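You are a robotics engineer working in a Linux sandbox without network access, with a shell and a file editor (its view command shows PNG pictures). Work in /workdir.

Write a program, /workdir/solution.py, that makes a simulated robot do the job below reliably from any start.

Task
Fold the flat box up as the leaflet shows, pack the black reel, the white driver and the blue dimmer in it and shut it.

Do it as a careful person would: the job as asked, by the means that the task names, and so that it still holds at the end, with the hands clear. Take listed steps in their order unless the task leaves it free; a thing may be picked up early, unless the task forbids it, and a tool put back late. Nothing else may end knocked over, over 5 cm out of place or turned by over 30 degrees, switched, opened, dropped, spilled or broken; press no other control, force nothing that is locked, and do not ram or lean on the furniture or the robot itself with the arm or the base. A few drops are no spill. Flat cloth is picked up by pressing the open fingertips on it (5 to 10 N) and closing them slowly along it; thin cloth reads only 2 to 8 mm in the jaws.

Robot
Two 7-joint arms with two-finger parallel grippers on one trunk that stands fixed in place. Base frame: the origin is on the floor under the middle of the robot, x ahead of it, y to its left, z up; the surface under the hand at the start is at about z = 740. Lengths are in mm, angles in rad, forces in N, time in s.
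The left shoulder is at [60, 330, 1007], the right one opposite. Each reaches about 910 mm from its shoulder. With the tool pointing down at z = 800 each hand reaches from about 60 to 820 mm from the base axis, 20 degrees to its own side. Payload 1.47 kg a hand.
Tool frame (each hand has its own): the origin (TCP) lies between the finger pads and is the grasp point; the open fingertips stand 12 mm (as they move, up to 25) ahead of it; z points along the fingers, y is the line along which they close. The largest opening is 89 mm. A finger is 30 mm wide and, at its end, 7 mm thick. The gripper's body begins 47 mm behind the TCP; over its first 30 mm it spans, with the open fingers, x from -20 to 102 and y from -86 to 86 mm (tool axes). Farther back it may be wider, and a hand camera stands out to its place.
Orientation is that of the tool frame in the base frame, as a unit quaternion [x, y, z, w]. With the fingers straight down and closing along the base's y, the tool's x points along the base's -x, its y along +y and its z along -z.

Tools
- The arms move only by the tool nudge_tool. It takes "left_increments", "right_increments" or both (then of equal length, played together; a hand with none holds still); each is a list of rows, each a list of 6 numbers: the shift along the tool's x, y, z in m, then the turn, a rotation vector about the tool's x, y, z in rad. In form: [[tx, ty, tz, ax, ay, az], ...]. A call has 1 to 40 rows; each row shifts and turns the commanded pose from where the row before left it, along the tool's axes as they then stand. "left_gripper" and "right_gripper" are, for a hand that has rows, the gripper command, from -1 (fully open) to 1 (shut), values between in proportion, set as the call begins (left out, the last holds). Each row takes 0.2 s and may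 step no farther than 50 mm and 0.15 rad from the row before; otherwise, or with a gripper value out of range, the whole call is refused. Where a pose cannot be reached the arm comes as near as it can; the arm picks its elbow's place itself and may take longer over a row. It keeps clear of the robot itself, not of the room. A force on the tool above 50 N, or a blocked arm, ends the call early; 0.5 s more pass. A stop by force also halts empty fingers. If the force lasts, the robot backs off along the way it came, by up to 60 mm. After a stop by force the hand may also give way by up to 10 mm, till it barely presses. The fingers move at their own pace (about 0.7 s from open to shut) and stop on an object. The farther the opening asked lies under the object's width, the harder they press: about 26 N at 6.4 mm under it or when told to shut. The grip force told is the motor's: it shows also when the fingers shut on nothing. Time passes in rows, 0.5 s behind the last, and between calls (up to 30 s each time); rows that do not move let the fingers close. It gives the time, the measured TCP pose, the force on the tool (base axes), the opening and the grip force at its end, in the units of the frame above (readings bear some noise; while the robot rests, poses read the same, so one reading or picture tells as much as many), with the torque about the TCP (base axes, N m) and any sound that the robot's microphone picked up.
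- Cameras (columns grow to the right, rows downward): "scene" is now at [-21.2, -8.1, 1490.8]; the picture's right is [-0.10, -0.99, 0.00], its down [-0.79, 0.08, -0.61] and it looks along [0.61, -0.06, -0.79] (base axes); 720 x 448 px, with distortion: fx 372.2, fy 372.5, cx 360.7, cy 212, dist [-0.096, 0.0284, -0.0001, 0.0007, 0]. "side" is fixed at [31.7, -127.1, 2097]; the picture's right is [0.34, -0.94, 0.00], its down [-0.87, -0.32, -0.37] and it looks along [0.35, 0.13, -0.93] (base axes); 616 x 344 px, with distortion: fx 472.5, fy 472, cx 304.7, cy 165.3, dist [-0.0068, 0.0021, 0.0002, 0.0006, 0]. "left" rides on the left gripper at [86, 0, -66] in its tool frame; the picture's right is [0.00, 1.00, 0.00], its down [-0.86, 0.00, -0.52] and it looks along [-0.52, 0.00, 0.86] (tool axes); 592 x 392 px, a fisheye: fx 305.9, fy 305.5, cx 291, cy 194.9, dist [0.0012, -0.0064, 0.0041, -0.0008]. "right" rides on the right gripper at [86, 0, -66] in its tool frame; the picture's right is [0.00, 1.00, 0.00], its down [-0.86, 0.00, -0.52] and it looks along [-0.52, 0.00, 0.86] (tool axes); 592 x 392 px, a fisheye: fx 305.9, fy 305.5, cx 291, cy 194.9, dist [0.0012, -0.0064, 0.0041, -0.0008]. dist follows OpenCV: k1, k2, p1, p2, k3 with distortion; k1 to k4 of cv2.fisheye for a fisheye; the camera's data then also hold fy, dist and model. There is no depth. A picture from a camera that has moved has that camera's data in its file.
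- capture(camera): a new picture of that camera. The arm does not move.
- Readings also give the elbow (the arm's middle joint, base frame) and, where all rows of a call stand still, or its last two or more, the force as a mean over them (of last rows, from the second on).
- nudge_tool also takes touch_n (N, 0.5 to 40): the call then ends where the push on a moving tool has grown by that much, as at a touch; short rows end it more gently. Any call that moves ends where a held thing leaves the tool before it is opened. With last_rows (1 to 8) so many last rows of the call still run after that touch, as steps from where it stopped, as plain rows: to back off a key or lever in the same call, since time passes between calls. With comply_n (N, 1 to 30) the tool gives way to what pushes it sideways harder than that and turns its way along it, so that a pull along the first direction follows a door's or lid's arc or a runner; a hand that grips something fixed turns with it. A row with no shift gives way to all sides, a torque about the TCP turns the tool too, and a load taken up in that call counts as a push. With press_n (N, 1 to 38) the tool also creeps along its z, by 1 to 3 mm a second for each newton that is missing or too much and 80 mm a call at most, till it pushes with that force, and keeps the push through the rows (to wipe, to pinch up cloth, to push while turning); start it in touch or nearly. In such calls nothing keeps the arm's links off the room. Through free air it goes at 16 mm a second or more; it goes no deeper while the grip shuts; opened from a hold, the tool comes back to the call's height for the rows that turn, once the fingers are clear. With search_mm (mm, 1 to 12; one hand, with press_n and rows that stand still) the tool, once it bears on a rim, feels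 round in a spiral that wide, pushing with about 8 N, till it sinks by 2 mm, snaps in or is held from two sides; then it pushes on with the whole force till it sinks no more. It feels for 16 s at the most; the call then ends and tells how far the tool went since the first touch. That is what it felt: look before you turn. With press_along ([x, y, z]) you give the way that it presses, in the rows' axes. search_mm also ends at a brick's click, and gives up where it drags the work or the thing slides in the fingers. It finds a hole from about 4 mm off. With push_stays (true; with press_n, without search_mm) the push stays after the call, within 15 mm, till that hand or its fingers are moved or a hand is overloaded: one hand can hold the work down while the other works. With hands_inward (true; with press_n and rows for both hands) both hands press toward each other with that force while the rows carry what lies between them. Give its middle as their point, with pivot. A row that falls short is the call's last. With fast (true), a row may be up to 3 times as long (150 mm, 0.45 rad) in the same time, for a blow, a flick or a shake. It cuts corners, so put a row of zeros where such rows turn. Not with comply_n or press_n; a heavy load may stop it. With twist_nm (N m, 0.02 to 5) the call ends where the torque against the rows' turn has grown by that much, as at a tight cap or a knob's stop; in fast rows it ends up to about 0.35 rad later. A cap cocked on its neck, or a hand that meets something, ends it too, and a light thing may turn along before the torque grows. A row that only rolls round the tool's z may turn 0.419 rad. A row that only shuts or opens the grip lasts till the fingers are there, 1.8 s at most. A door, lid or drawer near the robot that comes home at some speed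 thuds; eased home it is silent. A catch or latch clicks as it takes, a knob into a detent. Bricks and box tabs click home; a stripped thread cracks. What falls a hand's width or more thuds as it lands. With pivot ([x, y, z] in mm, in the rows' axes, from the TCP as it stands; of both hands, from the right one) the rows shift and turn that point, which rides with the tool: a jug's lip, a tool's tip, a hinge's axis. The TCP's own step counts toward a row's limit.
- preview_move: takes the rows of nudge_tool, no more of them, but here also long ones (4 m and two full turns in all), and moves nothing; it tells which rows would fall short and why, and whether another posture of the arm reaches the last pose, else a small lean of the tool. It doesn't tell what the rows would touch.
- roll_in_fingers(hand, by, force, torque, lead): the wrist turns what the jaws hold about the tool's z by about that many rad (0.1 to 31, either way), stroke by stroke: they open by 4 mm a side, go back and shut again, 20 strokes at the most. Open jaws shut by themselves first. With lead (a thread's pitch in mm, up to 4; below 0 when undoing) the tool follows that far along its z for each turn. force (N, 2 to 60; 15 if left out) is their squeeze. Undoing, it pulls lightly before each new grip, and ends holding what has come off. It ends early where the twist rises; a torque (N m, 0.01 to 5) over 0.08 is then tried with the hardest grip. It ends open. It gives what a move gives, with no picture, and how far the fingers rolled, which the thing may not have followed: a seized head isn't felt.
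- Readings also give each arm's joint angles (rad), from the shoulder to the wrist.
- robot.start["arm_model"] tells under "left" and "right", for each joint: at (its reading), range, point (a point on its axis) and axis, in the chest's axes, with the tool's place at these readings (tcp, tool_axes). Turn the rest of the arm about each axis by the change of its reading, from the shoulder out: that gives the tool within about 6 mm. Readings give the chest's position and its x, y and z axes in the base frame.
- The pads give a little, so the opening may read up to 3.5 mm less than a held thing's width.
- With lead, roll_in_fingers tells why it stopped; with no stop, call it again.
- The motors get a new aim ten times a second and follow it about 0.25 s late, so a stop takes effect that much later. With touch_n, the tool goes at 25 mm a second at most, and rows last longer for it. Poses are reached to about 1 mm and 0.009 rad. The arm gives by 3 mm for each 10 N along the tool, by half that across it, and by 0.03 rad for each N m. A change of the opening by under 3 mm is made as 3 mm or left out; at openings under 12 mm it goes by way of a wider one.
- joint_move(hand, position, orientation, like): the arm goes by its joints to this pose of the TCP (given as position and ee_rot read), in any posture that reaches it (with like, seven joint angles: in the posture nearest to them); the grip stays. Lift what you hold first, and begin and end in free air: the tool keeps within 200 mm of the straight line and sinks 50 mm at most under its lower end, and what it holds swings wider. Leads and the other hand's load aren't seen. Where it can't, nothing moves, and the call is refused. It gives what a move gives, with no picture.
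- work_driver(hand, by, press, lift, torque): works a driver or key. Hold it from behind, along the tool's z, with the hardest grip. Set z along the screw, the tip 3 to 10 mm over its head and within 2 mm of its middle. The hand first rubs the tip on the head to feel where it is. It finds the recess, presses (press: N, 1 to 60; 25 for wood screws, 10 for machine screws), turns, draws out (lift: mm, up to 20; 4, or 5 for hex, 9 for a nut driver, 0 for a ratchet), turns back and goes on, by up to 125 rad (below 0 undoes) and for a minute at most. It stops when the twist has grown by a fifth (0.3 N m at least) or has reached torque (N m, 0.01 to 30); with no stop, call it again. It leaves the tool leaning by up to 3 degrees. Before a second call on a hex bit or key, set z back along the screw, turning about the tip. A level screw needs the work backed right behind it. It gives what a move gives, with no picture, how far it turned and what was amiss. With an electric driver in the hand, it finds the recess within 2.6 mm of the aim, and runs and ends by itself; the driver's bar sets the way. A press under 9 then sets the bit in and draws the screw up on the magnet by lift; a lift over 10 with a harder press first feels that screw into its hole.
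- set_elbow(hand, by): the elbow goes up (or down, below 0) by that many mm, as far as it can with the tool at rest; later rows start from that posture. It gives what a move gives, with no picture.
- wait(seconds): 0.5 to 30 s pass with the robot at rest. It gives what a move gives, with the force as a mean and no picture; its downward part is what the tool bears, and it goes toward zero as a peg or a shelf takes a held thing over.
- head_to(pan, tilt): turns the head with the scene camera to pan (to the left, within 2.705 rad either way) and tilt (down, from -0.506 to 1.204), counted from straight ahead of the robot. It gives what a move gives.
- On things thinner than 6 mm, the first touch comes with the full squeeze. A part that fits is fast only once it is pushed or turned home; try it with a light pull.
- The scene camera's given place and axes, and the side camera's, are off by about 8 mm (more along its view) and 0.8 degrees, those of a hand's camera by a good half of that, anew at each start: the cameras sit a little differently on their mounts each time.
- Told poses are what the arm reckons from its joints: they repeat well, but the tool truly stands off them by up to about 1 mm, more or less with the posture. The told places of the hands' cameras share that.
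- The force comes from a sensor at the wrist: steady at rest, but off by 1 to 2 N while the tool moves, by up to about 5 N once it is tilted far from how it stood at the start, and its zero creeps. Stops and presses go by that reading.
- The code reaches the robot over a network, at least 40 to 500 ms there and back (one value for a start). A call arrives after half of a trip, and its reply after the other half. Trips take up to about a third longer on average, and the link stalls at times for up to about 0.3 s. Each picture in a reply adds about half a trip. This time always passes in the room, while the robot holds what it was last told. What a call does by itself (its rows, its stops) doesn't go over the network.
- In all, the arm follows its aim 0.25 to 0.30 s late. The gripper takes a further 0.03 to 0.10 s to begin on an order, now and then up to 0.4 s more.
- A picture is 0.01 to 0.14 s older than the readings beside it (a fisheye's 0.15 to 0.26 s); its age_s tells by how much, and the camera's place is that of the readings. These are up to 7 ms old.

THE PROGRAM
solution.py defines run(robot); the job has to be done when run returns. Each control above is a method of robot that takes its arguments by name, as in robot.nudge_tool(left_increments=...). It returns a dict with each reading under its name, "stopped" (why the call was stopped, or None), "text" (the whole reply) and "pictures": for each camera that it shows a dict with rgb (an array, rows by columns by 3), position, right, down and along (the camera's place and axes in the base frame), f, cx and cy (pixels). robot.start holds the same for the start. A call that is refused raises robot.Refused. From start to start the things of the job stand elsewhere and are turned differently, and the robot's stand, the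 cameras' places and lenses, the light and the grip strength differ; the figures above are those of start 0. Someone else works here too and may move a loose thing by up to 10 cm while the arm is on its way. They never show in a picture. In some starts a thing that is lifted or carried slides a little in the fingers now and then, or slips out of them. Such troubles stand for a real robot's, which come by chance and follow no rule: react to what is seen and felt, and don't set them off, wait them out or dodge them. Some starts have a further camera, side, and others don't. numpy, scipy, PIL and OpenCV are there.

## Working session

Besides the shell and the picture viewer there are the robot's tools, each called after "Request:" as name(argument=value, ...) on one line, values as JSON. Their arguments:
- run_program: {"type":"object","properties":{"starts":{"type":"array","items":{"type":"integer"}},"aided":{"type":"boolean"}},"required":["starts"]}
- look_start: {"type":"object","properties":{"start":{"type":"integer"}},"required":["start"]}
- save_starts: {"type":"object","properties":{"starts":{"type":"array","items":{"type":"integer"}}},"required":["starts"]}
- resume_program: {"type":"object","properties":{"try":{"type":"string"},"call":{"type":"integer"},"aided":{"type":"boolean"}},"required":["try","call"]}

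Start 0 reads:
clock: 0.0
left_position: [442.3, 137.9, 1004.5]
left_ee_rot: [-0.001, 1.0, 0.0, 0.0]
left_contact_force: [0.0, 0.0, 0.0]
left_ft_torque: [0.0, 0.0, 0.0]
left_grip_width: 88.7
left_grip_force: 0.1
left_joint angles: [0.7, -0.166, -0.22, 2.107, -0.038, 1.196, -2.642]
left_elbow: [69.1, 337.1, 1303.9]
right_position: [399.1, -234.5, 1046.1]
right_ee_rot: [0.0, 1.0, 0.0, 0.001]
right_contact_force: [0.0, 0.0, 0.0]
right_ft_torque: [0.0, 0.0, 0.0]
right_grip_width: 88.7
right_grip_force: 0.2
right_joint angles: [1.33, -0.681, -0.778, 2.206, -0.461, 1.47, -2.417]
right_elbow: [59.1, -489.9, 1258.0]
chest position: [0.0, -0.1, 1006.9]
chest axes: [[1.0, 0.0004, 0.0], [-0.0004, 1.0, 0.0], [0.0, 0.0, 1.0]]
head pan, tilt: [-0.099, 0.913]
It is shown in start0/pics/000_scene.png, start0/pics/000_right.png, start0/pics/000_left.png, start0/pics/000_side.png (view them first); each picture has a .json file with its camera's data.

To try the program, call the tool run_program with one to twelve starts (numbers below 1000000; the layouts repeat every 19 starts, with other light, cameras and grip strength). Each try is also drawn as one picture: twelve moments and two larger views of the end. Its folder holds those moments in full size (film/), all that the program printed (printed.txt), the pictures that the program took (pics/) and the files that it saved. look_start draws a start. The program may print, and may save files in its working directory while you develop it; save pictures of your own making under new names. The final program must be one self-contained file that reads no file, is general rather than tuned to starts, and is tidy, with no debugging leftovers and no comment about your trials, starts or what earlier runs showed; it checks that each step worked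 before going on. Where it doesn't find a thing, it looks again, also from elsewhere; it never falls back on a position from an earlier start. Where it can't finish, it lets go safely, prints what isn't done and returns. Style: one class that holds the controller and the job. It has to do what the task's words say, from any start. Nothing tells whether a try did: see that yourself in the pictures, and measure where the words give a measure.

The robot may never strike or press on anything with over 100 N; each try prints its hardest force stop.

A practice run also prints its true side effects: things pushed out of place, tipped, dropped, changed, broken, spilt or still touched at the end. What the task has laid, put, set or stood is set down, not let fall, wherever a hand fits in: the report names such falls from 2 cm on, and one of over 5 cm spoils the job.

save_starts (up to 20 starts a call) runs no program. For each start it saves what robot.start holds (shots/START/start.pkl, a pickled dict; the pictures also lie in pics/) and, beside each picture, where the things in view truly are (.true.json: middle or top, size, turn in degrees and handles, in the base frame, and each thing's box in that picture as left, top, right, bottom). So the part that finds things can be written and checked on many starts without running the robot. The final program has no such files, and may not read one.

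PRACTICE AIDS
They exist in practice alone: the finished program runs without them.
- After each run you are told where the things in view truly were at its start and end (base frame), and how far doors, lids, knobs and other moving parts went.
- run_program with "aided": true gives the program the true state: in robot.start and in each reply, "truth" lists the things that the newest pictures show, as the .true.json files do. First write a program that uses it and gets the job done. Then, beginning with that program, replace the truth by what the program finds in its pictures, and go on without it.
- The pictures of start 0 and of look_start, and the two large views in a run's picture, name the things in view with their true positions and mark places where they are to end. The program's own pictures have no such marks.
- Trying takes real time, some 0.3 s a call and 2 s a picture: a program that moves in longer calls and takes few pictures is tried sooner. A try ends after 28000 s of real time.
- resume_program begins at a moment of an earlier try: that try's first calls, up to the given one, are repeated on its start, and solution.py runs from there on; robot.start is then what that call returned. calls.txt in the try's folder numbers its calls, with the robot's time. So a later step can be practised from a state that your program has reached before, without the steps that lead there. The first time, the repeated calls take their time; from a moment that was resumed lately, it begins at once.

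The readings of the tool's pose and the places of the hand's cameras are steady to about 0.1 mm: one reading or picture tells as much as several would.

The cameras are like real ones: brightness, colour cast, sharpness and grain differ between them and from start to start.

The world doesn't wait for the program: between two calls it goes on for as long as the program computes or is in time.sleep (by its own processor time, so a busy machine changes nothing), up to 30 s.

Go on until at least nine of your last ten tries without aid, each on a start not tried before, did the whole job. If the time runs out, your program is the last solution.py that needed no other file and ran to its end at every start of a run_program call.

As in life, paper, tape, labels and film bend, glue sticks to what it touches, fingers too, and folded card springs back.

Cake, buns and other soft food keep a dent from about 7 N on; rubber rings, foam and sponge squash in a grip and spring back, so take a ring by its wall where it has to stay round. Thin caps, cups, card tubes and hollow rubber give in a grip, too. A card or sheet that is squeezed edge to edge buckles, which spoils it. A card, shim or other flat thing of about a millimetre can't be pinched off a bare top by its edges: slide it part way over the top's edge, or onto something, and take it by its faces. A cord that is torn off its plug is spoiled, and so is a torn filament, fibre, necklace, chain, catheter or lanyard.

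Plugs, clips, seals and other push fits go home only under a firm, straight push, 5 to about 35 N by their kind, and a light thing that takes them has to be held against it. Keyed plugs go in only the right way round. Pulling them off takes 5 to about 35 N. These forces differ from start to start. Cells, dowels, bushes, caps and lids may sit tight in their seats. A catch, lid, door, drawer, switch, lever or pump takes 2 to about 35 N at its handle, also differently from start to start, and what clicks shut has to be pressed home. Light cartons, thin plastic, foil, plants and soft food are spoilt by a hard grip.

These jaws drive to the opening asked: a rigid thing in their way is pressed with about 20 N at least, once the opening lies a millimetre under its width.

```bash
cd /workdir && ls -laR . | head -50 && cat start0/pics/*.json
```

```text
.:
total 16
drwxr-xr-x  4 agent agent 4096 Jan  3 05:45 .
drwxr-xr-x 22 root  root  4096 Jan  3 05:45 ..
drwxr-xr-x  2 agent agent 4096 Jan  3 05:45 pics
drwxr-xr-x  3 agent agent 4096 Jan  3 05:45 start0

./pics:
total 8
drwxr-xr-x 2 agent agent 4096 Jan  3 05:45 .
drwxr-xr-x 4 agent agent 4096 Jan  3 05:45 ..

./start0:
total 12
drwxr-xr-x 3 agent agent 4096 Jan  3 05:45 .
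drwxr-xr-x 4 agent agent 4096 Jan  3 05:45 ..
drwxr-xr-x 2 agent agent 4096 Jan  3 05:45 pics

./start0/pics:
total 1408
drwxr-xr-x 2 agent agent   4096 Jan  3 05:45 .
drwxr-xr-x 3 agent agent   4096 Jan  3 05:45 ..
-rw-r--r-- 1 agent agent    271 Jan  1  1970 000_left.json
-rw-r--r-- 1 agent agent 336753 Jan  1  1970 000_left.png
-rw-r--r-- 1 agent agent    272 Jan  1  1970 000_right.json
-rw-r--r-- 1 agent agent 345666 Jan  1  1970 000_right.png
-rw-r--r-- 1 agent agent    273 Jan  1  1970 000_scene.json
-rw-r--r-- 1 agent agent 403975 Jan  1  1970 000_scene.png
-rw-r--r-- 1 agent agent    274 Jan  1  1970 000_side.json
-rw-r--r-- 1 agent agent 322703 Jan  1  1970 000_side.png
{"position": [356.3, 137.7, 1070.2], "right": [-0.0023, 1.0, -0.0005], "down": [0.8559, 0.0022, 0.5172], "along": [0.5172, 0.0008, -0.8559], "f": 305.9, "cx": 291.0, "cy": 194.9, "fy": 305.5, "dist": [0.0012, -0.0064, 0.0041, -0.0008], "model": "fisheye", "age_s": 0.247}{"position": [312.6, -234.6, 1112.2], "right": [0.0001, 1.0, -0.0002], "down": [0.8554, 0.0001, 0.5178], "along": [0.5179, -0.0002, -0.8554], "f": 305.9, "cx": 291.0, "cy": 194.9, "fy": 305.5, "dist": [0.0012, -0.0064, 0.0041, -0.0008], "model": "fisheye", "age_s": 0.171}{"position": [-21.2, -8.1, 1490.8], "right": [-0.0996, -0.995, 0.0], "down": [-0.7874, 0.0788, -0.6113], "along": [0.6083, -0.0609, -0.7914], "f": 372.2, "cx": 360.7, "cy": 212.0, "fy": 372.5, "dist": [-0.096, 0.0284, -0.0001, 0.0007, 0], "model": "radial", "age_s": 0.045}{"position": [31.7, -127.1, 2097.0], "right": [0.3425, -0.9395, 0.0], "down": [-0.8734, -0.3184, -0.3685], "along": [0.3462, 0.1262, -0.9296], "f": 472.5, "cx": 304.7, "cy": 165.3, "fy": 472.0, "dist": [-0.0068, 0.0021, 0.0002, 0.0006, 0], "model": "radial", "age_s": 0.024}
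```

View /workdir/start0/pics/000_scene.png

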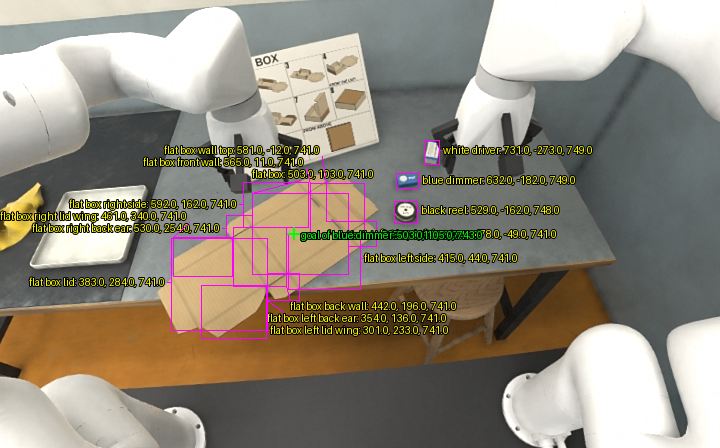

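View /workdir/start0/pics/000_right.png

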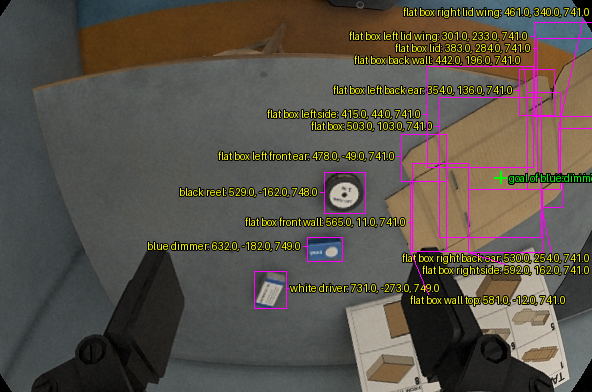

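View /workdir/start0/pics/000_left.png

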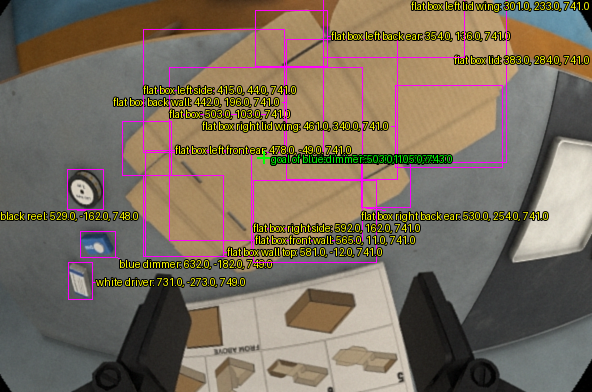

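View /workdir/start0/pics/000_side.png

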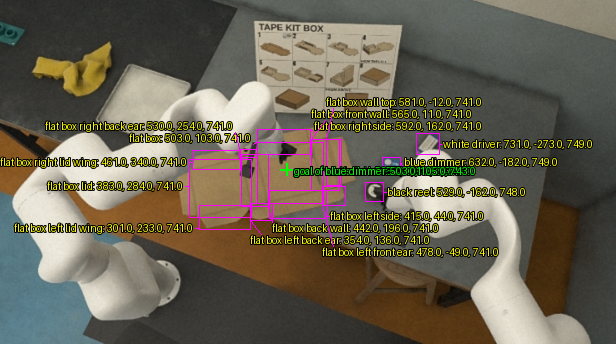

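Request:
save_starts(starts=[0,1,2,3,4,5,6,7,8,9,10,11,12,13,14,15,16,17,18])

```text
shots/0: start.pkl, pics/000_scene.true.json, pics/000_right.true.json, pics/000_left.true.json, pics/000_side.true.json
shots/1: start.pkl, pics/000_scene.true.json, pics/000_right.true.json, pics/000_left.true.json, pics/000_side.true.json
shots/2: start.pkl, pics/000_scene.true.json, pics/000_right.true.json, pics/000_left.true.json, pics/000_side.true.json
shots/3: start.pkl, pics/000_scene.true.json, pics/000_right.true.json, pics/000_left.true.json, pics/000_side.true.json
shots/4: start.pkl, pics/000_scene.true.json, pics/000_right.true.json, pics/000_left.true.json, pics/000_side.true.json
shots/5: start.pkl, pics/000_scene.true.json, pics/000_right.true.json, pics/000_left.true.json, pics/000_side.true.json
shots/6: start.pkl, pics/000_scene.true.json, pics/000_right.true.json, pics/000_left.true.json, pics/000_side.true.json
shots/7: start.pkl, pics/000_scene.true.json, pics/000_right.true.json, pics/000_left.true.json, pics/000_side.true.json
shots/8: start.pkl, pics/000_scene.true.json, pics/000_right.true.json, pics/000_left.true.json, pics/000_side.true.json
shots/9: start.pkl, pics/000_scene.true.json, pics/000_right.true.json, pics/000_left.true.json, pics/000_side.true.json
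shots/10: start.pkl, pics/000_scene.true.json, pics/000_right.true.json, pics/000_left.true.json, pics/000_side.true.json
shots/11: start.pkl, pics/000_scene.true.json, pics/000_right.true.json, pics/000_left.true.json, pics/000_side.true.json
shots/12: start.pkl, pics/000_scene.true.json, pics/000_right.true.json, pics/000_left.true.json, pics/000_side.true.json
shots/13: start.pkl, pics/000_scene.true.json, pics/000_right.true.json, pics/000_left.true.json, pics/000_side.true.json
shots/14: start.pkl, pics/000_scene.true.json, pics/000_right.true.json, pics/000_left.true.json, pics/000_side.true.json
shots/15: start.pkl, pics/000_scene.true.json, pics/000_right.true.json, pics/000_left.true.json, pics/000_side.true.json
shots/16: start.pkl, pics/000_scene.true.json, pics/000_right.true.json, pics/000_left.true.json, pics/000_side.true.json
shots/17: start.pkl, pics/000_scene.true.json, pics/000_right.true.json, pics/000_left.true.json, pics/000_side.true.json
shots/18: start.pkl, pics/000_scene.true.json, pics/000_right.true.json, pics/000_left.true.json, pics/000_side.true.json
```

```bash
cd /workdir && ls -R shots | head -40; nproc; free -g; python3 -c "import cv2, scipy, numpy; print(cv2.__version__, scipy.__version__, numpy.__version__)"; pip list 2>/dev/null
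```

```text
shots:
0
1
10
11
12
13
14
15
16
17
18
2
3
4
5
6
7
8
9

shots/0:
pics
start.pkl

shots/0/pics:
000_left.json
000_left.png
000_left.true.json
000_right.json
000_right.png
000_right.true.json
000_scene.json
000_scene.png
000_scene.true.json
000_side.json
000_side.png
000_side.true.json

shots/1:
2
               total        used        free      shared  buff/cache   available
Mem:               3           0           3           0           0           3
Swap:              0           0           0
4.12.0 1.16.1 2.3.5
```

```bash
cd /workdir && python3 -c "
import json,pickle
for t in json.load(open('shots/0/pics/000_scene.true.json')) if isinstance(json.load(open('shots/0/pics/000_scene.true.json')),list) else [json.load(open('shots/0/pics/000_scene.true.json'))]: print(json.dumps(t))
s=pickle.load(open('shots/0/start.pkl','rb'))
for k,v in s.items():
    if k=='pictures':
        for c,p in v.items(): print(c,{a:(b if a!='rgb' else b.shape) for a,b in p.items()})
    else: print(k,':',v)
"
```

```text
{"time_s": 0.0, "things": [{"name": "flat box", "centre": [503.0, 103.0, 741.0], "size": [163.0, 173.0, 3.0], "yaw": 34.0, "tilt": 0, "foot_top_z": [740.0, 743.0], "box": [252, 193, 348, 274]}, {"name": "black reel", "centre": [529.0, -162.0, 748.0], "size": [56.0, 56.0, 16.0], "yaw": -102.0, "tilt": 0, "foot_top_z": [740.0, 756.0], "box": [394, 201, 417, 223]}, {"name": "flat box inside", "top": [503.0, 105.0, 743.0], "size": [136.0, 136.0], "yaw": 34.0}, {"name": "white driver", "centre": [731.0, -273.0, 749.0], "size": [80.0, 34.0, 18.0], "yaw": 161.0, "tilt": 0, "foot_top_z": [740.0, 758.0], "box": [424, 140, 439, 164]}, {"name": "blue dimmer", "centre": [632.0, -182.0, 749.0], "size": [52.0, 34.0, 19.0], "yaw": -84.0, "tilt": 0, "foot_top_z": [740.0, 759.0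], "box": [396, 173, 418, 188]}, {"name": "flat box back wall", "centre": [442.0, 196.0, 741.0], "moves": "turns", "axis": [0.83, 0.56, 0.0], "pivot": [455.0, 175.0, 741.0], "now": -0.0, "shut_open": [90.0, 0.0], "box": [233, 227, 286, 286]}, {"name": "flat box left back ear", "centre": [354.0, 136.0, 741.0], "handles": [[350.0, 159.0, 741.0]], "moves": "turns", "axis": [0.83, 0.56, 0.0], "pivot": [368.0, 113.0, 741.0], "now": 0.0, "shut_open": [90.0, 0.0], "box": [267, 273, 299, 300]}, {"name": "flat box left side", "centre": [415.0, 44.0, 741.0], "moves": "turns", "axis": [-0.56, 0.83, 0.0], "pivot": [436.0, 58.0, 741.0], "now": 0.0, "shut_open": [90.0, 0.0], "box": [288, 233, 360, 289]}, {"name": "flat box right back ear", "centre": [530.0, 254.0, 741.0], "handles": [[515.0, 269.0, 741.0]], "moves": "turns", "axis": [0.83, 0.56, 0.0], "pivot": [546.0, 232.0, 741.0], "now": 0.0, "shut_open": [90.0, 0.0], "box": [226, 215, 252, 238]}, {"name": "flat box right side", "centre": [592.0, 162.0, 741.0], "moves": "turns", "axis": [0.56, -0.83, 0.0], "pivot": [571.0, 149.0, 741.0], "now": -0.0, "shut_open": [90.0, 0.0], "box": [243, 182, 308, 227]}, {"name": "flat box lid", "centre": [383.0, 284.0, 741.0], "moves": "turns", "axis": [0.83, 0.56, 0.0], "pivot": [428.0, 216.0, 741.0], "now": -0.0, "shut_open": [90.0, 0.0], "box": [171, 238, 267, 330]}, {"name": "flat box left lid wing", "centre": [301.0, 233.0, 741.0], "handles": [[283.0, 235.0, 741.0]], "moves": "turns", "axis": [-0.56, 0.83, 0.0], "pivot": [319.0, 241.0, 741.0], "now": 0.0, "shut_open": [90.0, 0.0], "box": [201, 285, 266, 338]}, {"name": "flat box front wall", "centre": [565.0, 11.0, 741.0], "moves": "turns", "axis": [-0.83, -0.56, 0.0], "pivot": [552.0, 31.0, 741.0], "now": -0.0, "shut_open": [90.0, 0.0], "box":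 [310, 183, 364, 233]}, {"name": "flat box left front ear", "centre": [478.0, -49.0, 741.0], "handles": [[499.0, -63.0, 741.0]], "moves": "turns", "axis": [-0.83, -0.56, 0.0], "pivot": [461.0, -25.0, 741.0], "now": -0.0, "shut_open": [90.0, 0.0], "box": [348, 221, 376, 246]}, {"name": "flat box right lid wing", "centre": [461.0, 340.0, 741.0], "handles": [[466.0, 357.0, 741.0]], "moves": "turns", "axis": [0.56, -0.83, 0.0], "pivot": [447.0, 327.0, 741.0], "now": 0.0, "shut_open": [90.0, 0.0], "box": [173, 237, 232, 276]}, {"name": "flat box wall top", "centre": [581.0, -12.0, 741.0], "moves": "turns", "axis": [-0.83, -0.56, 0.0], "pivot": [579.0, -9.0, 741.0], "now": -0.0, "shut_open": [90.0, 0.0], "box": [326, 183, 364, 221]}]}
stopped : None
text : clock: 0.0
left_position: [442.3, 137.9, 1004.5]
left_ee_rot: [-0.001, 1.0, 0.0, 0.0]
left_contact_force: [0.0, 0.0, 0.0]
left_ft_torque: [0.0, 0.0, 0.0]
left_grip_width: 88.7
left_grip_force: 0.1
left_joint angles: [0.7, -0.166, -0.22, 2.107, -0.038, 1.196, -2.642]
left_elbow: [69.1, 337.1, 1303.9]
right_position: [399.1, -234.5, 1046.1]
right_ee_rot: [0.0, 1.0, 0.0, 0.001]
right_contact_force: [0.0, 0.0, 0.0]
right_ft_torque: [0.0, 0.0, 0.0]
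right_grip_width: 88.7
right_grip_force: 0.2
right_joint angles: [1.33, -0.681, -0.778, 2.206, -0.461, 1.47, -2.417]
right_elbow: [59.1, -489.9, 1258.0]
chest position: [0.0, -0.1, 1006.9]
chest axes: [[1.0, 0.0004, 0.0], [-0.0004, 1.0, 0.0], [0.0, 0.0, 1.0]]
head pan, tilt: [-0.099, 0.913]
clock : 0.0
left_position : [442.3, 137.9, 1004.5]
left_ee_rot : [-0.001, 1.0, 0.0, 0.0]
left_contact_force : [0.0, 0.0, 0.0]
left_ft_torque : [0.0, 0.0, 0.0]
left_grip_width : 88.7
left_grip_force : 0.1
left_joint angles : [0.7, -0.166, -0.22, 2.107, -0.038, 1.196, -2.642]
left_elbow : [69.1, 337.1, 1303.9]
right_position : [399.1, -234.5, 1046.1]
right_ee_rot : [0.0, 1.0, 0.0, 0.001]
right_contact_force : [0.0, 0.0, 0.0]
right_ft_torque : [0.0, 0.0, 0.0]
right_grip_width : 88.7
right_grip_force : 0.2
right_joint angles : [1.33, -0.681, -0.778, 2.206, -0.461, 1.47, -2.417]
right_elbow : [59.1, -489.9, 1258.0]
chest position : [0.0, -0.1, 1006.9]
chest axes : [[1.0, 0.0004, 0.0], [-0.0004, 1.0, 0.0], [0.0, 0.0, 1.0]]
head pan, tilt : [-0.099, 0.913]
scene {'position': array([ -21.2,   -8.1, 1490.8]), 'right': array([-0.0996, -0.995 ,  0.    ]), 'down': array([-0.7874,  0.0788, -0.6113]), 'along': array([ 0.6083, -0.0609, -0.7914]), 'f': 372.2, 'cx': 360.7, 'cy': 212.0, 'fy': 372.5, 'dist': array([-0.096 ,  0.0284, -0.0001,  0.0007,  0.    ]), 'model': 'radial', 'age_s': 0.045, 'rgb': (448, 720, 3)}
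right {'position': array([ 312.6, -234.6, 1112.2]), 'right': array([ 1.e-04,  1.e+00, -2.e-04]), 'down': array([8.554e-01, 1.000e-04, 5.178e-01]), 'along': array([ 5.179e-01, -2.000e-04, -8.554e-01]), 'f': 305.9, 'cx': 291.0, 'cy': 194.9, 'fy': 305.5, 'dist': array([ 0.0012, -0.0064,  0.0041, -0.0008]), 'model': 'fisheye', 'age_s': 0.171, 'rgb': (392, 592, 3)}
left {'position': array([ 356.3,  137.7, 1070.2]), 'right': array([-2.3e-03,  1.0e+00, -5.0e-04]), 'down': array([0.8559, 0.0022, 0.5172]), 'along': array([ 5.172e-01,  8.000e-04, -8.559e-01]), 'f': 305.9, 'cx': 291.0, 'cy': 194.9, 'fy': 305.5, 'dist': array([ 0.0012, -0.0064,  0.0041, -0.0008]), 'model': 'fisheye', 'age_s': 0.247, 'rgb': (392, 592, 3)}
side {'position': array([  31.7, -127.1, 2097. ]), 'right': array([ 0.3425, -0.9395,  0.    ]), 'down': array([-0.8734, -0.3184, -0.3685]), 'along': array([ 0.3462,  0.1262, -0.9296]), 'f': 472.5, 'cx': 304.7, 'cy': 165.3, 'fy': 472.0, 'dist': array([-0.0068,  0.0021,  0.0002,  0.0006,  0.    ]), 'model': 'radial', 'age_s': 0.024, 'rgb': (344, 616, 3)}
arm_model : {'left': {'at': [0.70005, -0.16546, -0.21939, 2.10714, -0.03787, 1.19607, -2.64208], 'range': [[-3.05433, 3.05433], [-2.02458, 2.05949], [-3.05433, 3.05433], [-0.05236, 3.15905], [-3.05433, 3.05433], [-1.65806, 3.10669], [-3.05433, 3.05433]], 'point': [[60.0, 330.0, 0.0], [60.0, 330.0, 0.0], [23.1, 361.1, 289.0], [69.1, 337.3, 297.4], [375.5, 174.2, 244.2], [375.5, 174.2, 244.2], [442.3, 137.8, 147.2]], 'axis': [[0.0, 0.0, -1.0], [0.6443, 0.7648, 0.0], [0.126, -0.1061, -0.9863], [0.4647, 0.8847, -0.0358], [-0.8177, 0.4443, 0.3659], [0.4772, 0.8788, -0.0007], [0.0001, 0.0007, 1.0]], 'slides': [False, False, False, False, False, False, False], 'tcp': [442.3, 137.7, -2.6], 'tool_axes': [[-1.0, -0.002, 0.0001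], [-0.002, 1.0, -0.0007], [-0.0001, -0.0007, -1.0]]}, 'right': {'at': [1.32924, -0.68015, -0.77911, 2.20592, -0.46112, 1.46904, -2.41676], 'range': [[-3.05433, 3.05433], [-2.02458, 2.05949], [-3.05433, 3.05433], [-0.05236, 3.15905], [-3.05433, 3.05433], [-1.65806, 3.10669], [-3.05433, 3.05433]], 'point': [[60.0, -330.0, 0.0], [60.0, -330.0, 0.0], [15.9, -508.9, 227.8], [58.7, -489.6, 251.3], [341.9, -284.9, 285.8], [341.9, -284.9, 285.8], [398.9, -234.5, 188.8]], 'axis': [[0.0, 0.0, 1.0], [-0.971, 0.2393, 0.0], [-0.1505, -0.6107, 0.7775], [-0.5601, 0.7007, 0.4419], [0.7451, 0.6593, -0.101], [-0.6627, 0.7489, -0.0009], [0.001, -0.0003, -1.0]], 'slides': [False, False, False, False, False, False, False], 'tcp': [399.1, -234.6, 39.0], 'tool_axes': [[-1.0, 0.0005, -0.001], [0.0005, 1.0, -0.0003], [0.001, -0.0003, -1.0]]}}
```

```bash
cd /workdir && mkdir -p dev && python3 -c "
import cv2,numpy as np
for g,rng in enumerate([range(0,6),range(6,12),range(12,19)]):
    ims=[cv2.imread(f'shots/{i}/pics/000_scene.png') for i in rng]
    for i,im in zip(rng,ims): cv2.putText(im,str(i),(10,30),0,1,(0,0,255),2)
    if len(ims)%2: ims.append(ims[0]*0)
    cv2.imwrite(f'dev/scenes{g}.png',np.vstack([np.hstack(ims[i:i+2]) for i in range(0,len(ims),2)]))
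"
```

```text
(no output)
```

View /workdir/dev/scenes0.png

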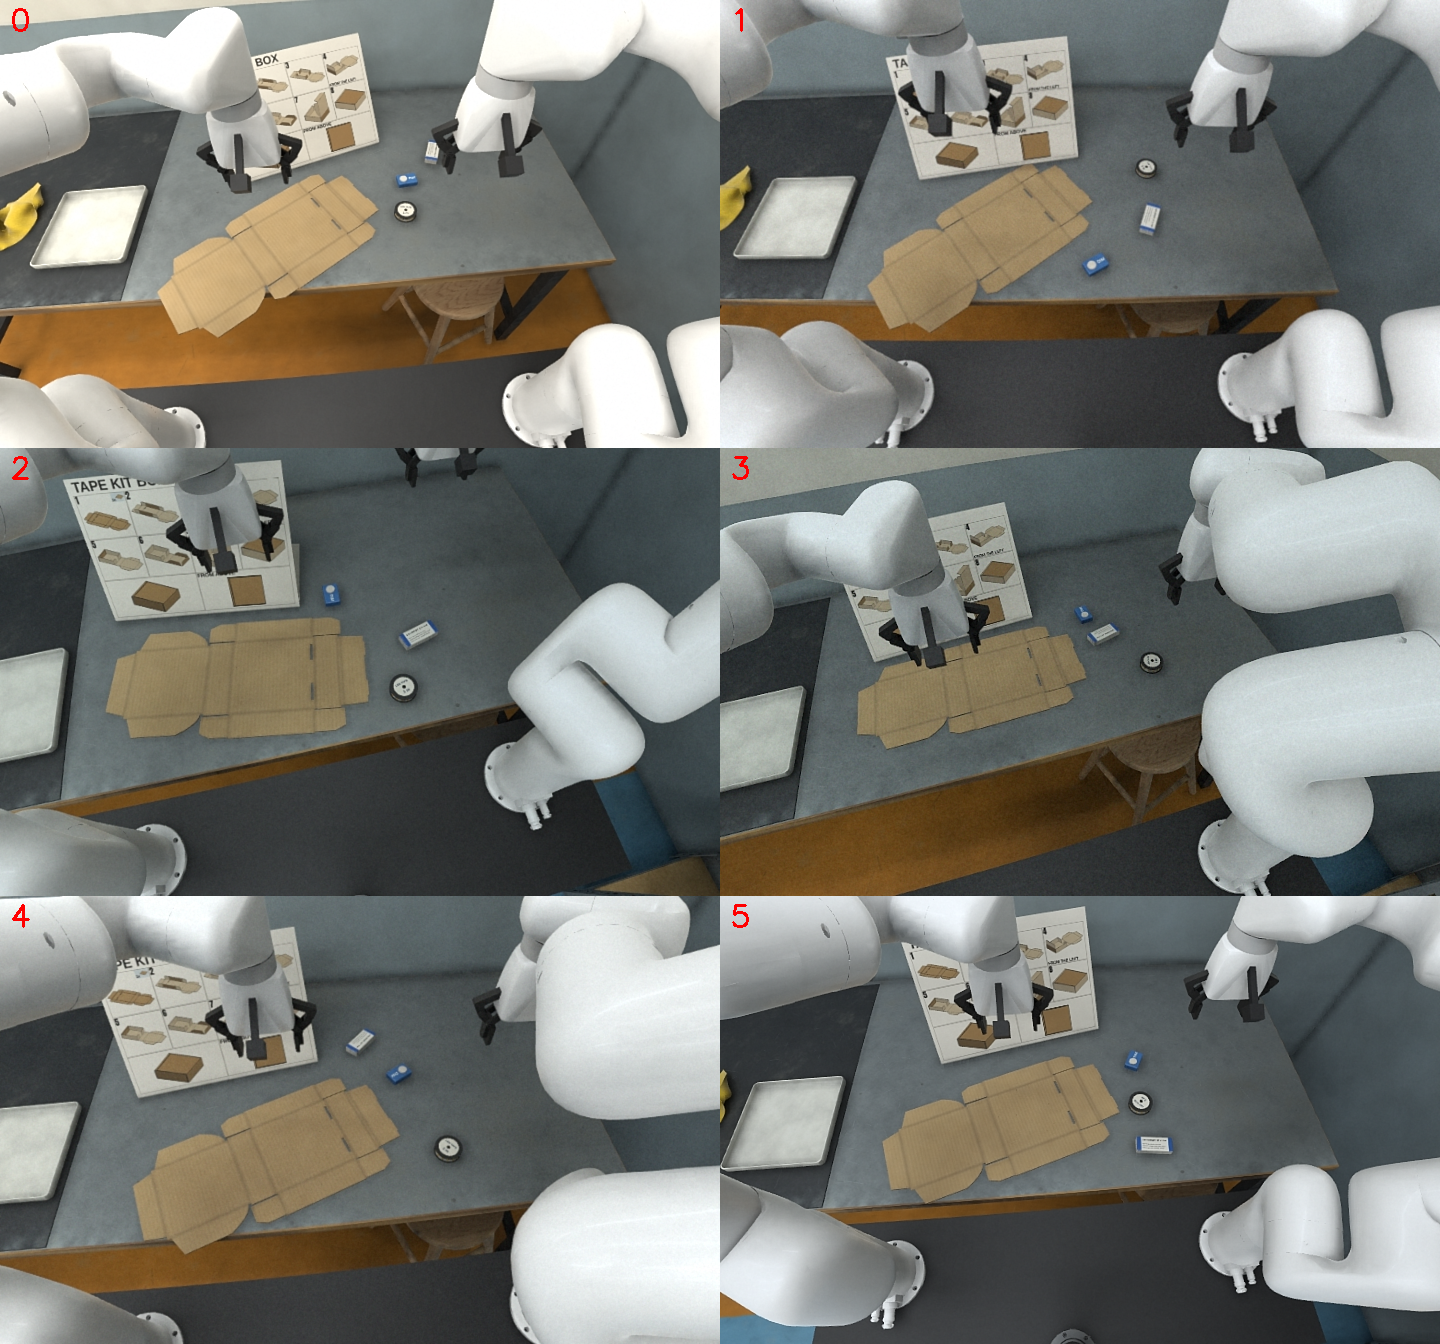

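View /workdir/dev/scenes1.png

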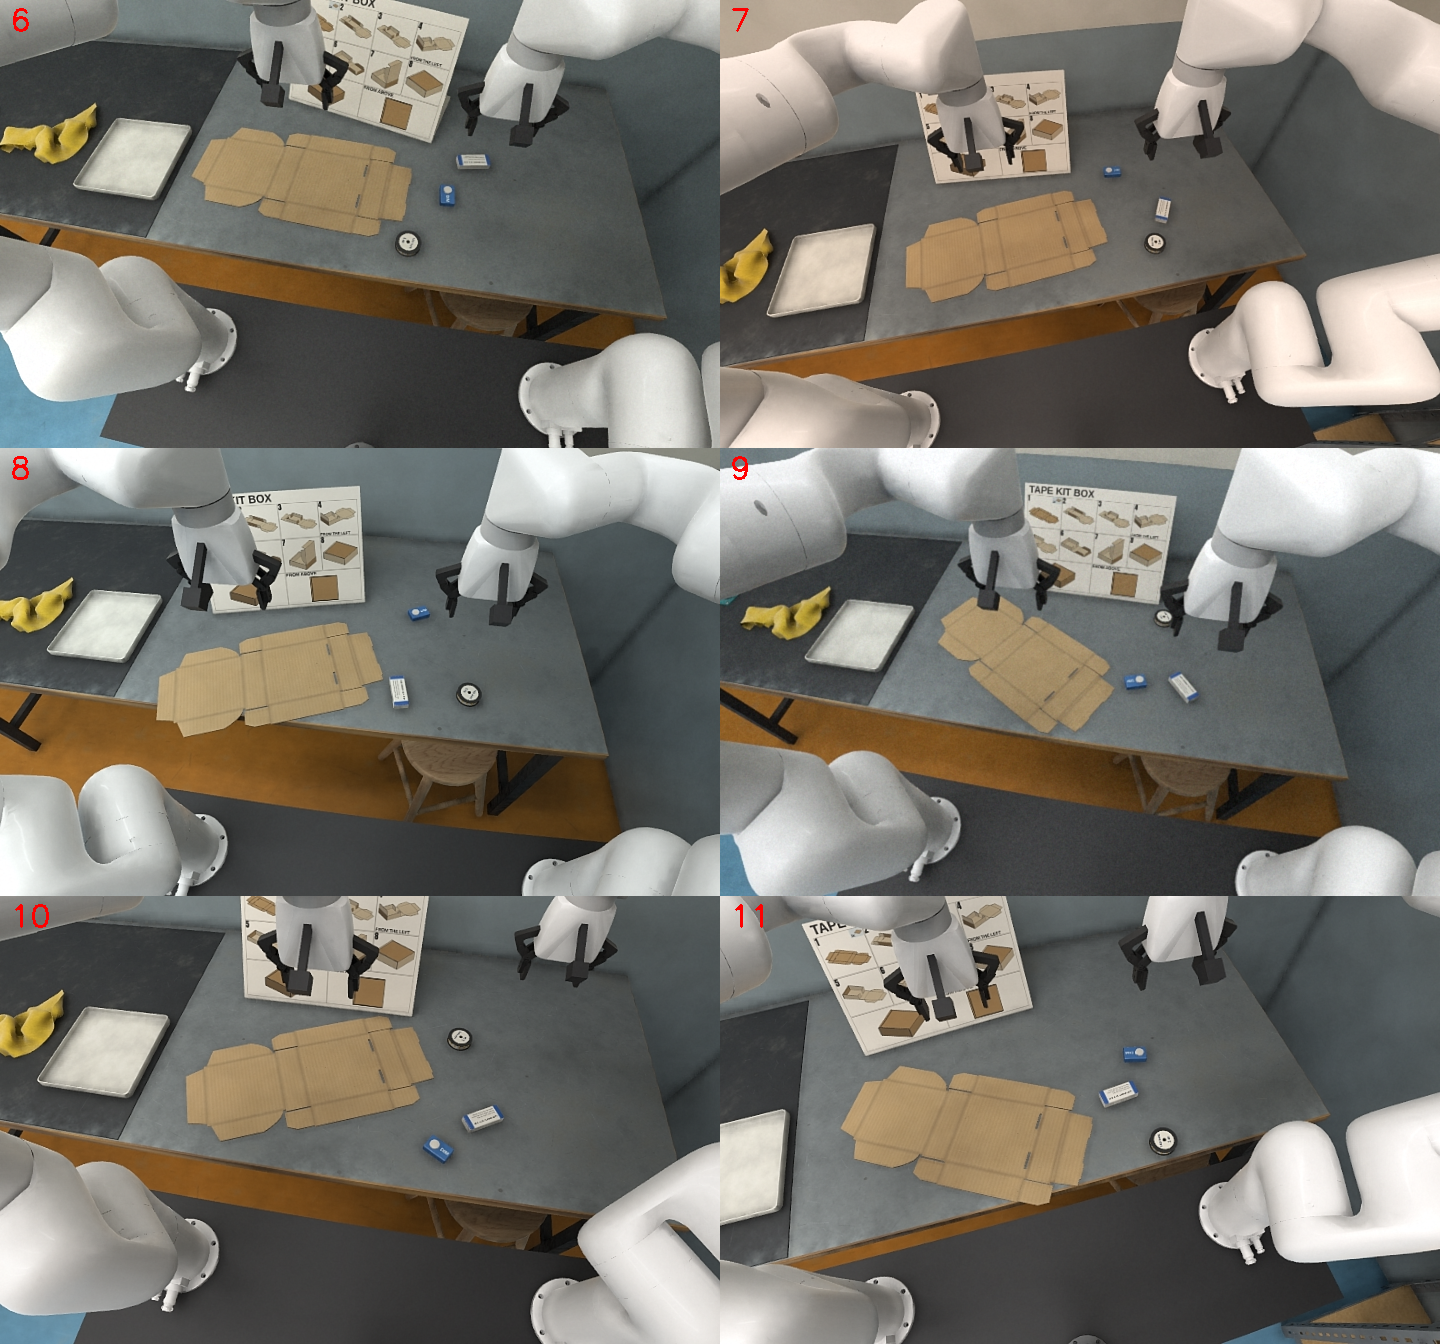

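View /workdir/dev/scenes2.png

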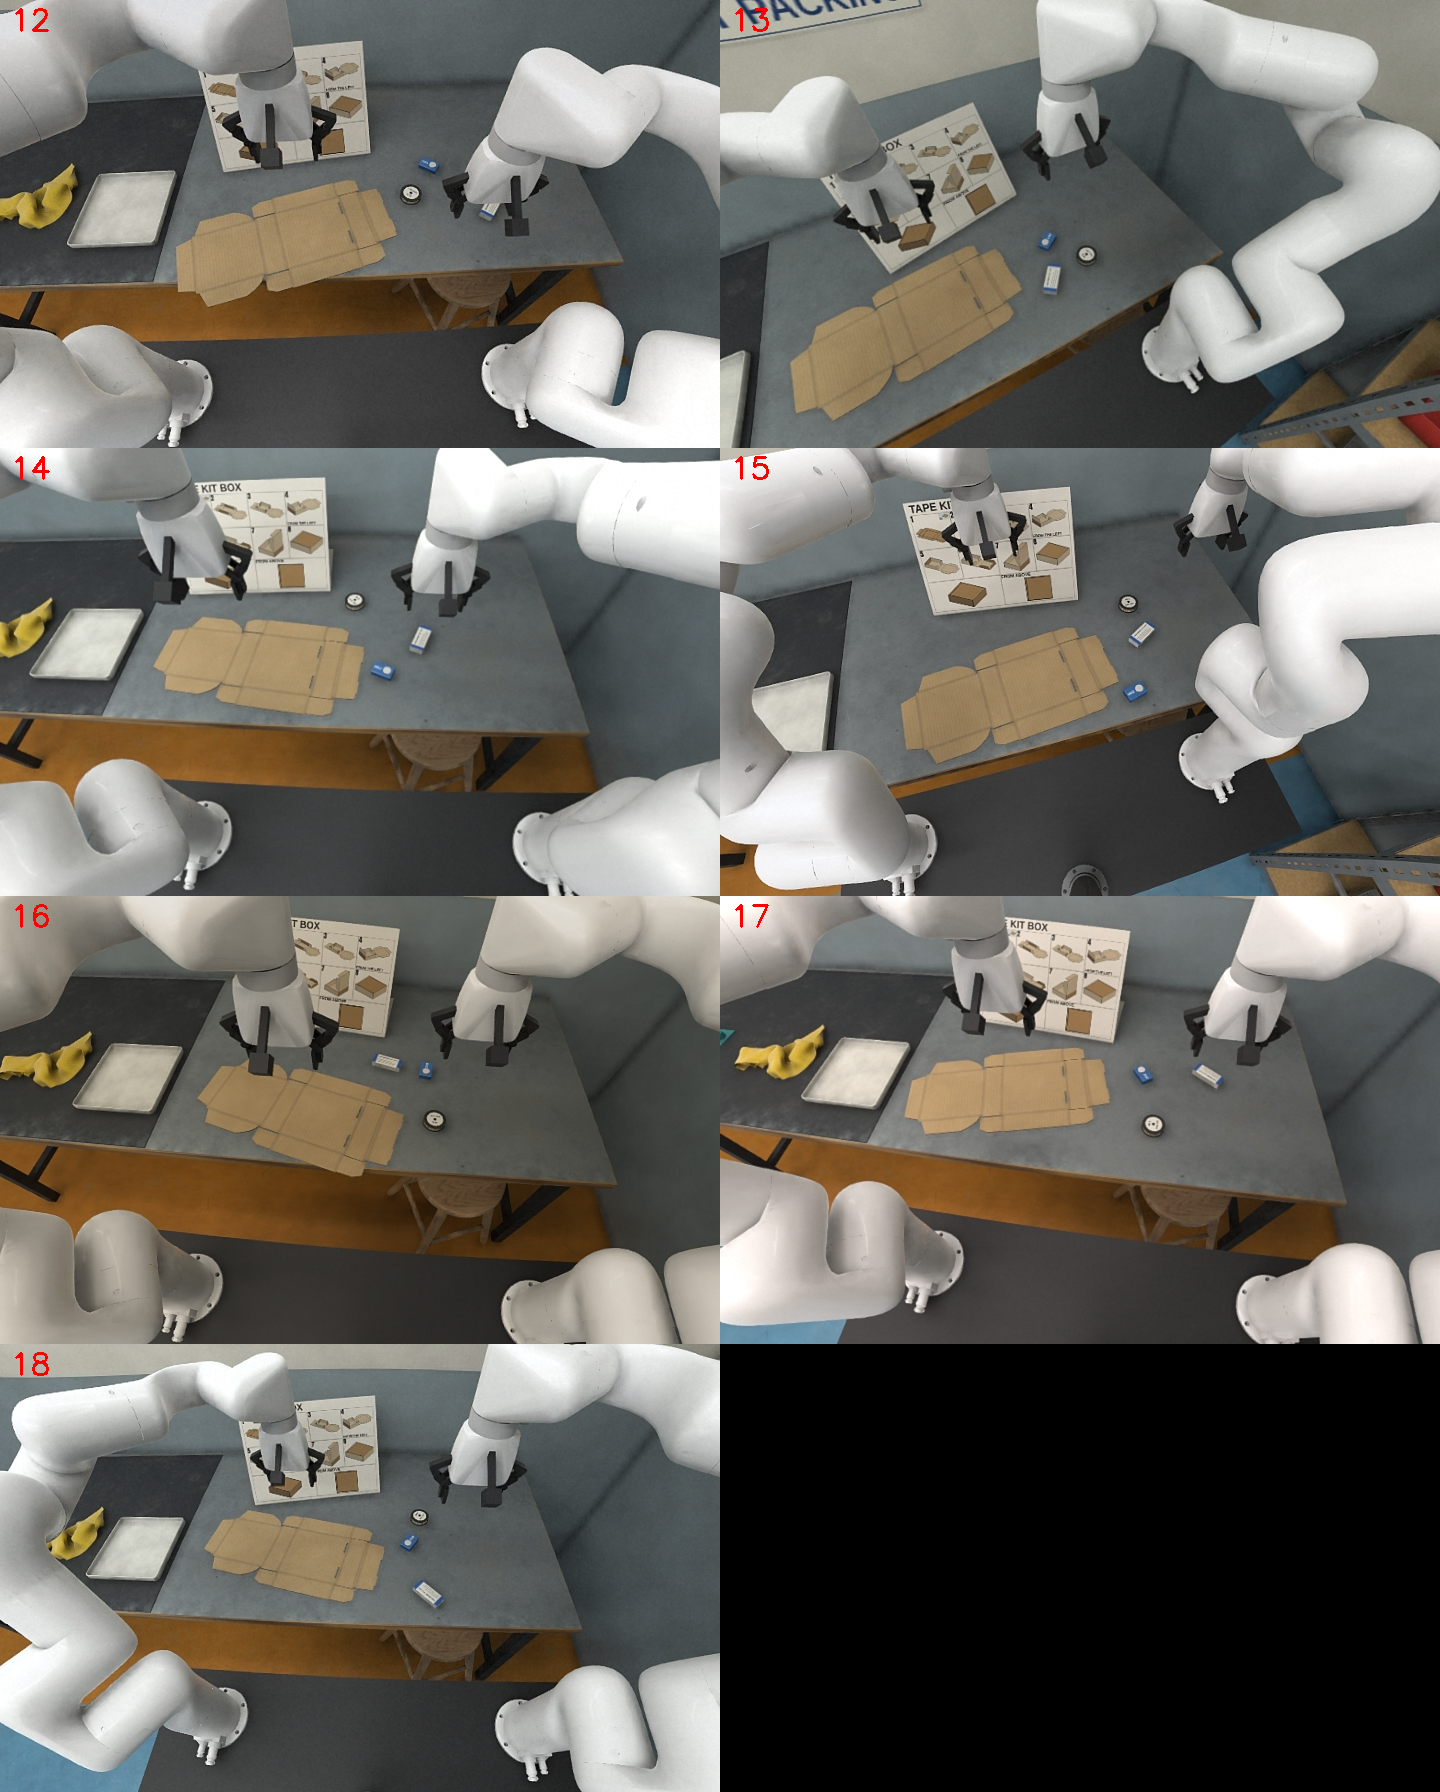

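```bash
cd /workdir && cat > dev/tr.py <<'E'
import json,glob,numpy as np,pickle
def truth(i):
    T={}
    for f in sorted(glob.glob(f'/workdir/shots/{i}/pics/*.true.json')):
        for t in json.load(open(f))['things']: T[t['name']]=t
    return T
if __name__=='__main__':
    names=set()
    for i in range(19):
        T=truth(i); names|=set(T)
        s=pickle.load(open(f'/workdir/shots/{i}/start.pkl','rb'))
        print(i,*[(T[n]['centre'],T[n]['yaw']) for n in ['flat box','black reel','white driver','blue dimmer']],T['flat box']['size'],T['black reel']['size'],T['white driver']['size'],T['blue dimmer']['size'],s['chest position'])
    print(names)
    acc={}
    for i in range(19):
        T=truth(i); c=np.array(T['flat box']['centre']); 
        l=np.array(T['flat box lid']['centre'])-np.array(T['flat box wall top']['centre']);a=np.arctan2(l[1],l[0])-np.pi/2
        R=np.array([[np.cos(a),np.sin(a),0],[-np.sin(a),np.cos(a),0],[0,0,1]])
        for n,t in T.items():
            if 'pivot' in t:
                acc.setdefault(n,[]).append(np.r_[R@(t['centre']-c),R@(t['pivot']-c),R@t['axis'],R@(t['handles'][0]-c) if 'handles' in t else [0,0,0],t['shut_open']])
    np.set_printoptions(precision=1,suppress=True,linewidth=200)
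    for n,v in acc.items(): print(n.ljust(28),len(v),np.mean(v,0),np.std(v,0).max().round(1))
E
python3 dev/tr.py
```

```text
0 ([503.0, 103.0, 741.0], 34.0) ([529.0, -162.0, 748.0], -102.0) ([731.0, -273.0, 749.0], 161.0) ([632.0, -182.0, 749.0], -84.0) [163.0, 173.0, 3.0] [56.0, 56.0, 16.0] [80.0, 34.0, 18.0] [52.0, 34.0, 19.0] [0.0, -0.1, 1006.9]
1 ([441.0, 150.0, 741.0], 38.0) ([597.0, -192.0, 748.0], -163.0) ([440.0, -182.0, 749.0], 159.0) ([323.0, -46.0, 749.0], -60.0) [163.0, 173.0, 3.0] [56.0, 56.0, 16.0] [80.0, 34.0, 18.0] [52.0, 34.0, 19.0] [-0.1, 0.0, 1006.9]
2 ([369.0, 78.0, 741.0], -9.0) ([276.0, -172.0, 748.0], -74.0) ([387.0, -237.0, 749.0], -73.0) ([533.0, -76.0, 749.0], 178.0) [163.0, 173.0, 3.0] [56.0, 56.0, 16.0] [80.0, 34.0, 18.0] [52.0, 34.0, 19.0] [0.0, -0.1, 1007.2]
3 ([585.0, -3.0, 741.0], 2.0) ([512.0, -359.0, 748.0], -20.0) ([634.0, -277.0, 749.0], 106.0) ([721.0, -249.0, 749.0], 7.0) [163.0, 173.0, 3.0] [56.0, 56.0, 16.0] [80.0, 34.0, 18.0] [52.0, 34.0, 19.0] [-0.0, -0.1, 1006.9]
4 ([425.0, 66.0, 741.0], 21.0) ([376.0, -230.0, 748.0], -141.0) ([691.0, -87.0, 749.0], 136.0) ([582.0, -162.0, 749.0], 121.0) [163.0, 173.0, 3.0] [56.0, 56.0, 16.0] [80.0, 34.0, 18.0] [52.0, 34.0, 19.0] [-0.2, -0.1, 1007.0]
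5 ([391.0, 52.0, 741.0], 18.0) ([395.0, -204.0, 748.0], 39.0) ([284.0, -215.0, 749.0], -97.0) ([521.0, -209.0, 749.0], -27.0) [163.0, 173.0, 3.0] [56.0, 56.0, 16.0] [80.0, 34.0, 18.0] [52.0, 34.0, 19.0] [0.0, -0.1, 1006.9]
6 ([472.0, 168.0, 741.0], -3.0) ([330.0, -36.0, 748.0], 165.0) ([580.0, -176.0, 749.0], 100.0) ([469.0, -115.0, 749.0], -177.0) [163.0, 173.0, 3.0] [56.0, 56.0, 16.0] [80.0, 34.0, 18.0] [52.0, 34.0, 19.0] [-0.1, 0.1, 1006.8]
7 ([457.0, 28.0, 741.0], 5.0) ([365.0, -288.0, 748.0], -18.0) ([465.0, -347.0, 749.0], 151.0) ([636.0, -242.0, 749.0], -98.0) [163.0, 173.0, 3.0] [56.0, 56.0, 16.0] [80.0, 34.0, 18.0] [52.0, 34.0, 19.0] [-0.1, -0.0, 1007.1]
8 ([485.0, 221.0, 741.0], 21.0) ([461.0, -184.0, 748.0], 150.0) ([448.0, -22.0, 749.0], -168.0) ([703.0, -60.0, 749.0], -64.0) [163.0, 173.0, 3.0] [56.0, 56.0, 16.0] [80.0, 34.0, 18.0] [52.0, 34.0, 19.0] [0.1, -0.0, 1006.9]
9 ([480.0, 202.0, 741.0], -31.0) ([701.0, -115.0, 748.0], -154.0) ([474.0, -168.0, 749.0], -142.0) ([472.0, -48.0, 749.0], 107.0) [163.0, 173.0, 3.0] [56.0, 56.0, 16.0] [80.0, 34.0, 18.0] [52.0, 34.0, 19.0] [-0.1, 0.1, 1007.0]
10 ([501.0, 130.0, 741.0], 23.0) ([622.0, -127.0, 748.0], -30.0) ([416.0, -180.0, 749.0], 120.0) ([333.0, -93.0, 749.0], -121.0) [163.0, 173.0, 3.0] [56.0, 56.0, 16.0] [80.0, 34.0, 18.0] [52.0, 34.0, 19.0] [-0.1, 0.0, 1007.0]
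11 ([349.0, 69.0, 741.0], -27.0) ([236.0, -257.0, 748.0], -10.0) ([366.0, -203.0, 749.0], 96.0) ([457.0, -272.0, 749.0], 77.0) [163.0, 173.0, 3.0] [56.0, 56.0, 16.0] [80.0, 34.0, 18.0] [52.0, 34.0, 19.0] [0.0, -0.0, 1007.0]
12 ([422.0, 71.0, 741.0], 15.0) ([518.0, -180.0, 748.0], -132.0) ([469.0, -386.0, 749.0], -37.0) ([616.0, -245.0, 749.0], 58.0) [163.0, 173.0, 3.0] [56.0, 56.0, 16.0] [80.0, 34.0, 18.0] [52.0, 34.0, 19.0] [0.1, -0.0, 1007.1]
13 ([426.0, 90.0, 741.0], 5.0) ([373.0, -298.0, 748.0], -175.0) ([355.0, -185.0, 749.0], -37.0) ([467.0, -226.0, 749.0], -54.0) [163.0, 173.0, 3.0] [56.0, 56.0, 16.0] [80.0, 34.0, 18.0] [52.0, 34.0, 19.0] [0.2, 0.0, 1007.1]
14 ([465.0, 225.0, 741.0], -7.0) ([673.0, 58.0, 748.0], 45.0) ([543.0, -119.0, 749.0], -22.0) ([444.0, -21.0, 749.0], 67.0) [163.0, 173.0, 3.0] [56.0, 56.0, 16.0] [80.0, 34.0, 18.0] [52.0, 34.0, 19.0] [0.0, -0.1, 1007.0]
15 ([360.0, -9.0, 741.0], 5.0) ([530.0, -311.0, 748.0], 89.0) ([419.0, -312.0, 749.0], -59.0) ([263.0, -233.0, 749.0], 105.0) [163.0, 173.0, 3.0] [56.0, 56.0, 16.0] [80.0, 34.0, 18.0] [52.0, 34.0, 19.0] [0.1, 0.1, 1007.0]
16 ([478.0, 124.0, 741.0], -15.0) ([486.0, -155.0, 748.0], -94.0) ([671.0, -30.0, 749.0], -105.0) ([652.0, -139.0, 749.0], -10.0) [163.0, 173.0, 3.0] [56.0, 56.0, 16.0] [80.0, 34.0, 18.0] [52.0, 34.0, 19.0] [0.1, -0.0, 1007.1]
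17 ([526.0, 218.0, 741.0], 14.0) ([441.0, -97.0, 748.0], 175.0) ([619.0, -241.0, 749.0], 55.0) ([600.0, -66.0, 749.0], -147.0) [163.0, 173.0, 3.0] [56.0, 56.0, 16.0] [80.0, 34.0, 18.0] [52.0, 34.0, 19.0] [-0.0, -0.0, 1007.0]
18 ([506.0, 172.0, 741.0], -12.0) ([657.0, -138.0, 748.0], 144.0) ([384.0, -144.0, 749.0], 46.0) ([556.0, -102.0, 749.0], -34.0) [163.0, 173.0, 3.0] [56.0, 56.0, 16.0] [80.0, 34.0, 18.0] [52.0, 34.0, 19.0] [0.1, 0.1, 1006.9]
{'flat box inside', 'white driver', 'flat box left lid wing', 'flat box front wall', 'flat box', 'box leaflet', 'flat box right side', 'flat box left back ear', 'flat box right back ear', 'flat box lid', 'flat box left side', 'flat box left front ear', 'flat box inner wall', 'flat box right lid wing', 'blue dimmer', 'flat box right front ear', 'flat box wall top', 'black reel', 'flat box back wall'}Traceback (most recent call last):
  File "/workdir/dev/tr.py", line 17, in <module>
    l=np.array(T['flat box lid']['centre'])-np.array(T['flat box wall top']['centre']);a=np.arctan2(l[1],l[0])-np.pi/2
               ~^^^^^^^^^^^^^^^^
KeyError: 'flat box lid'
```

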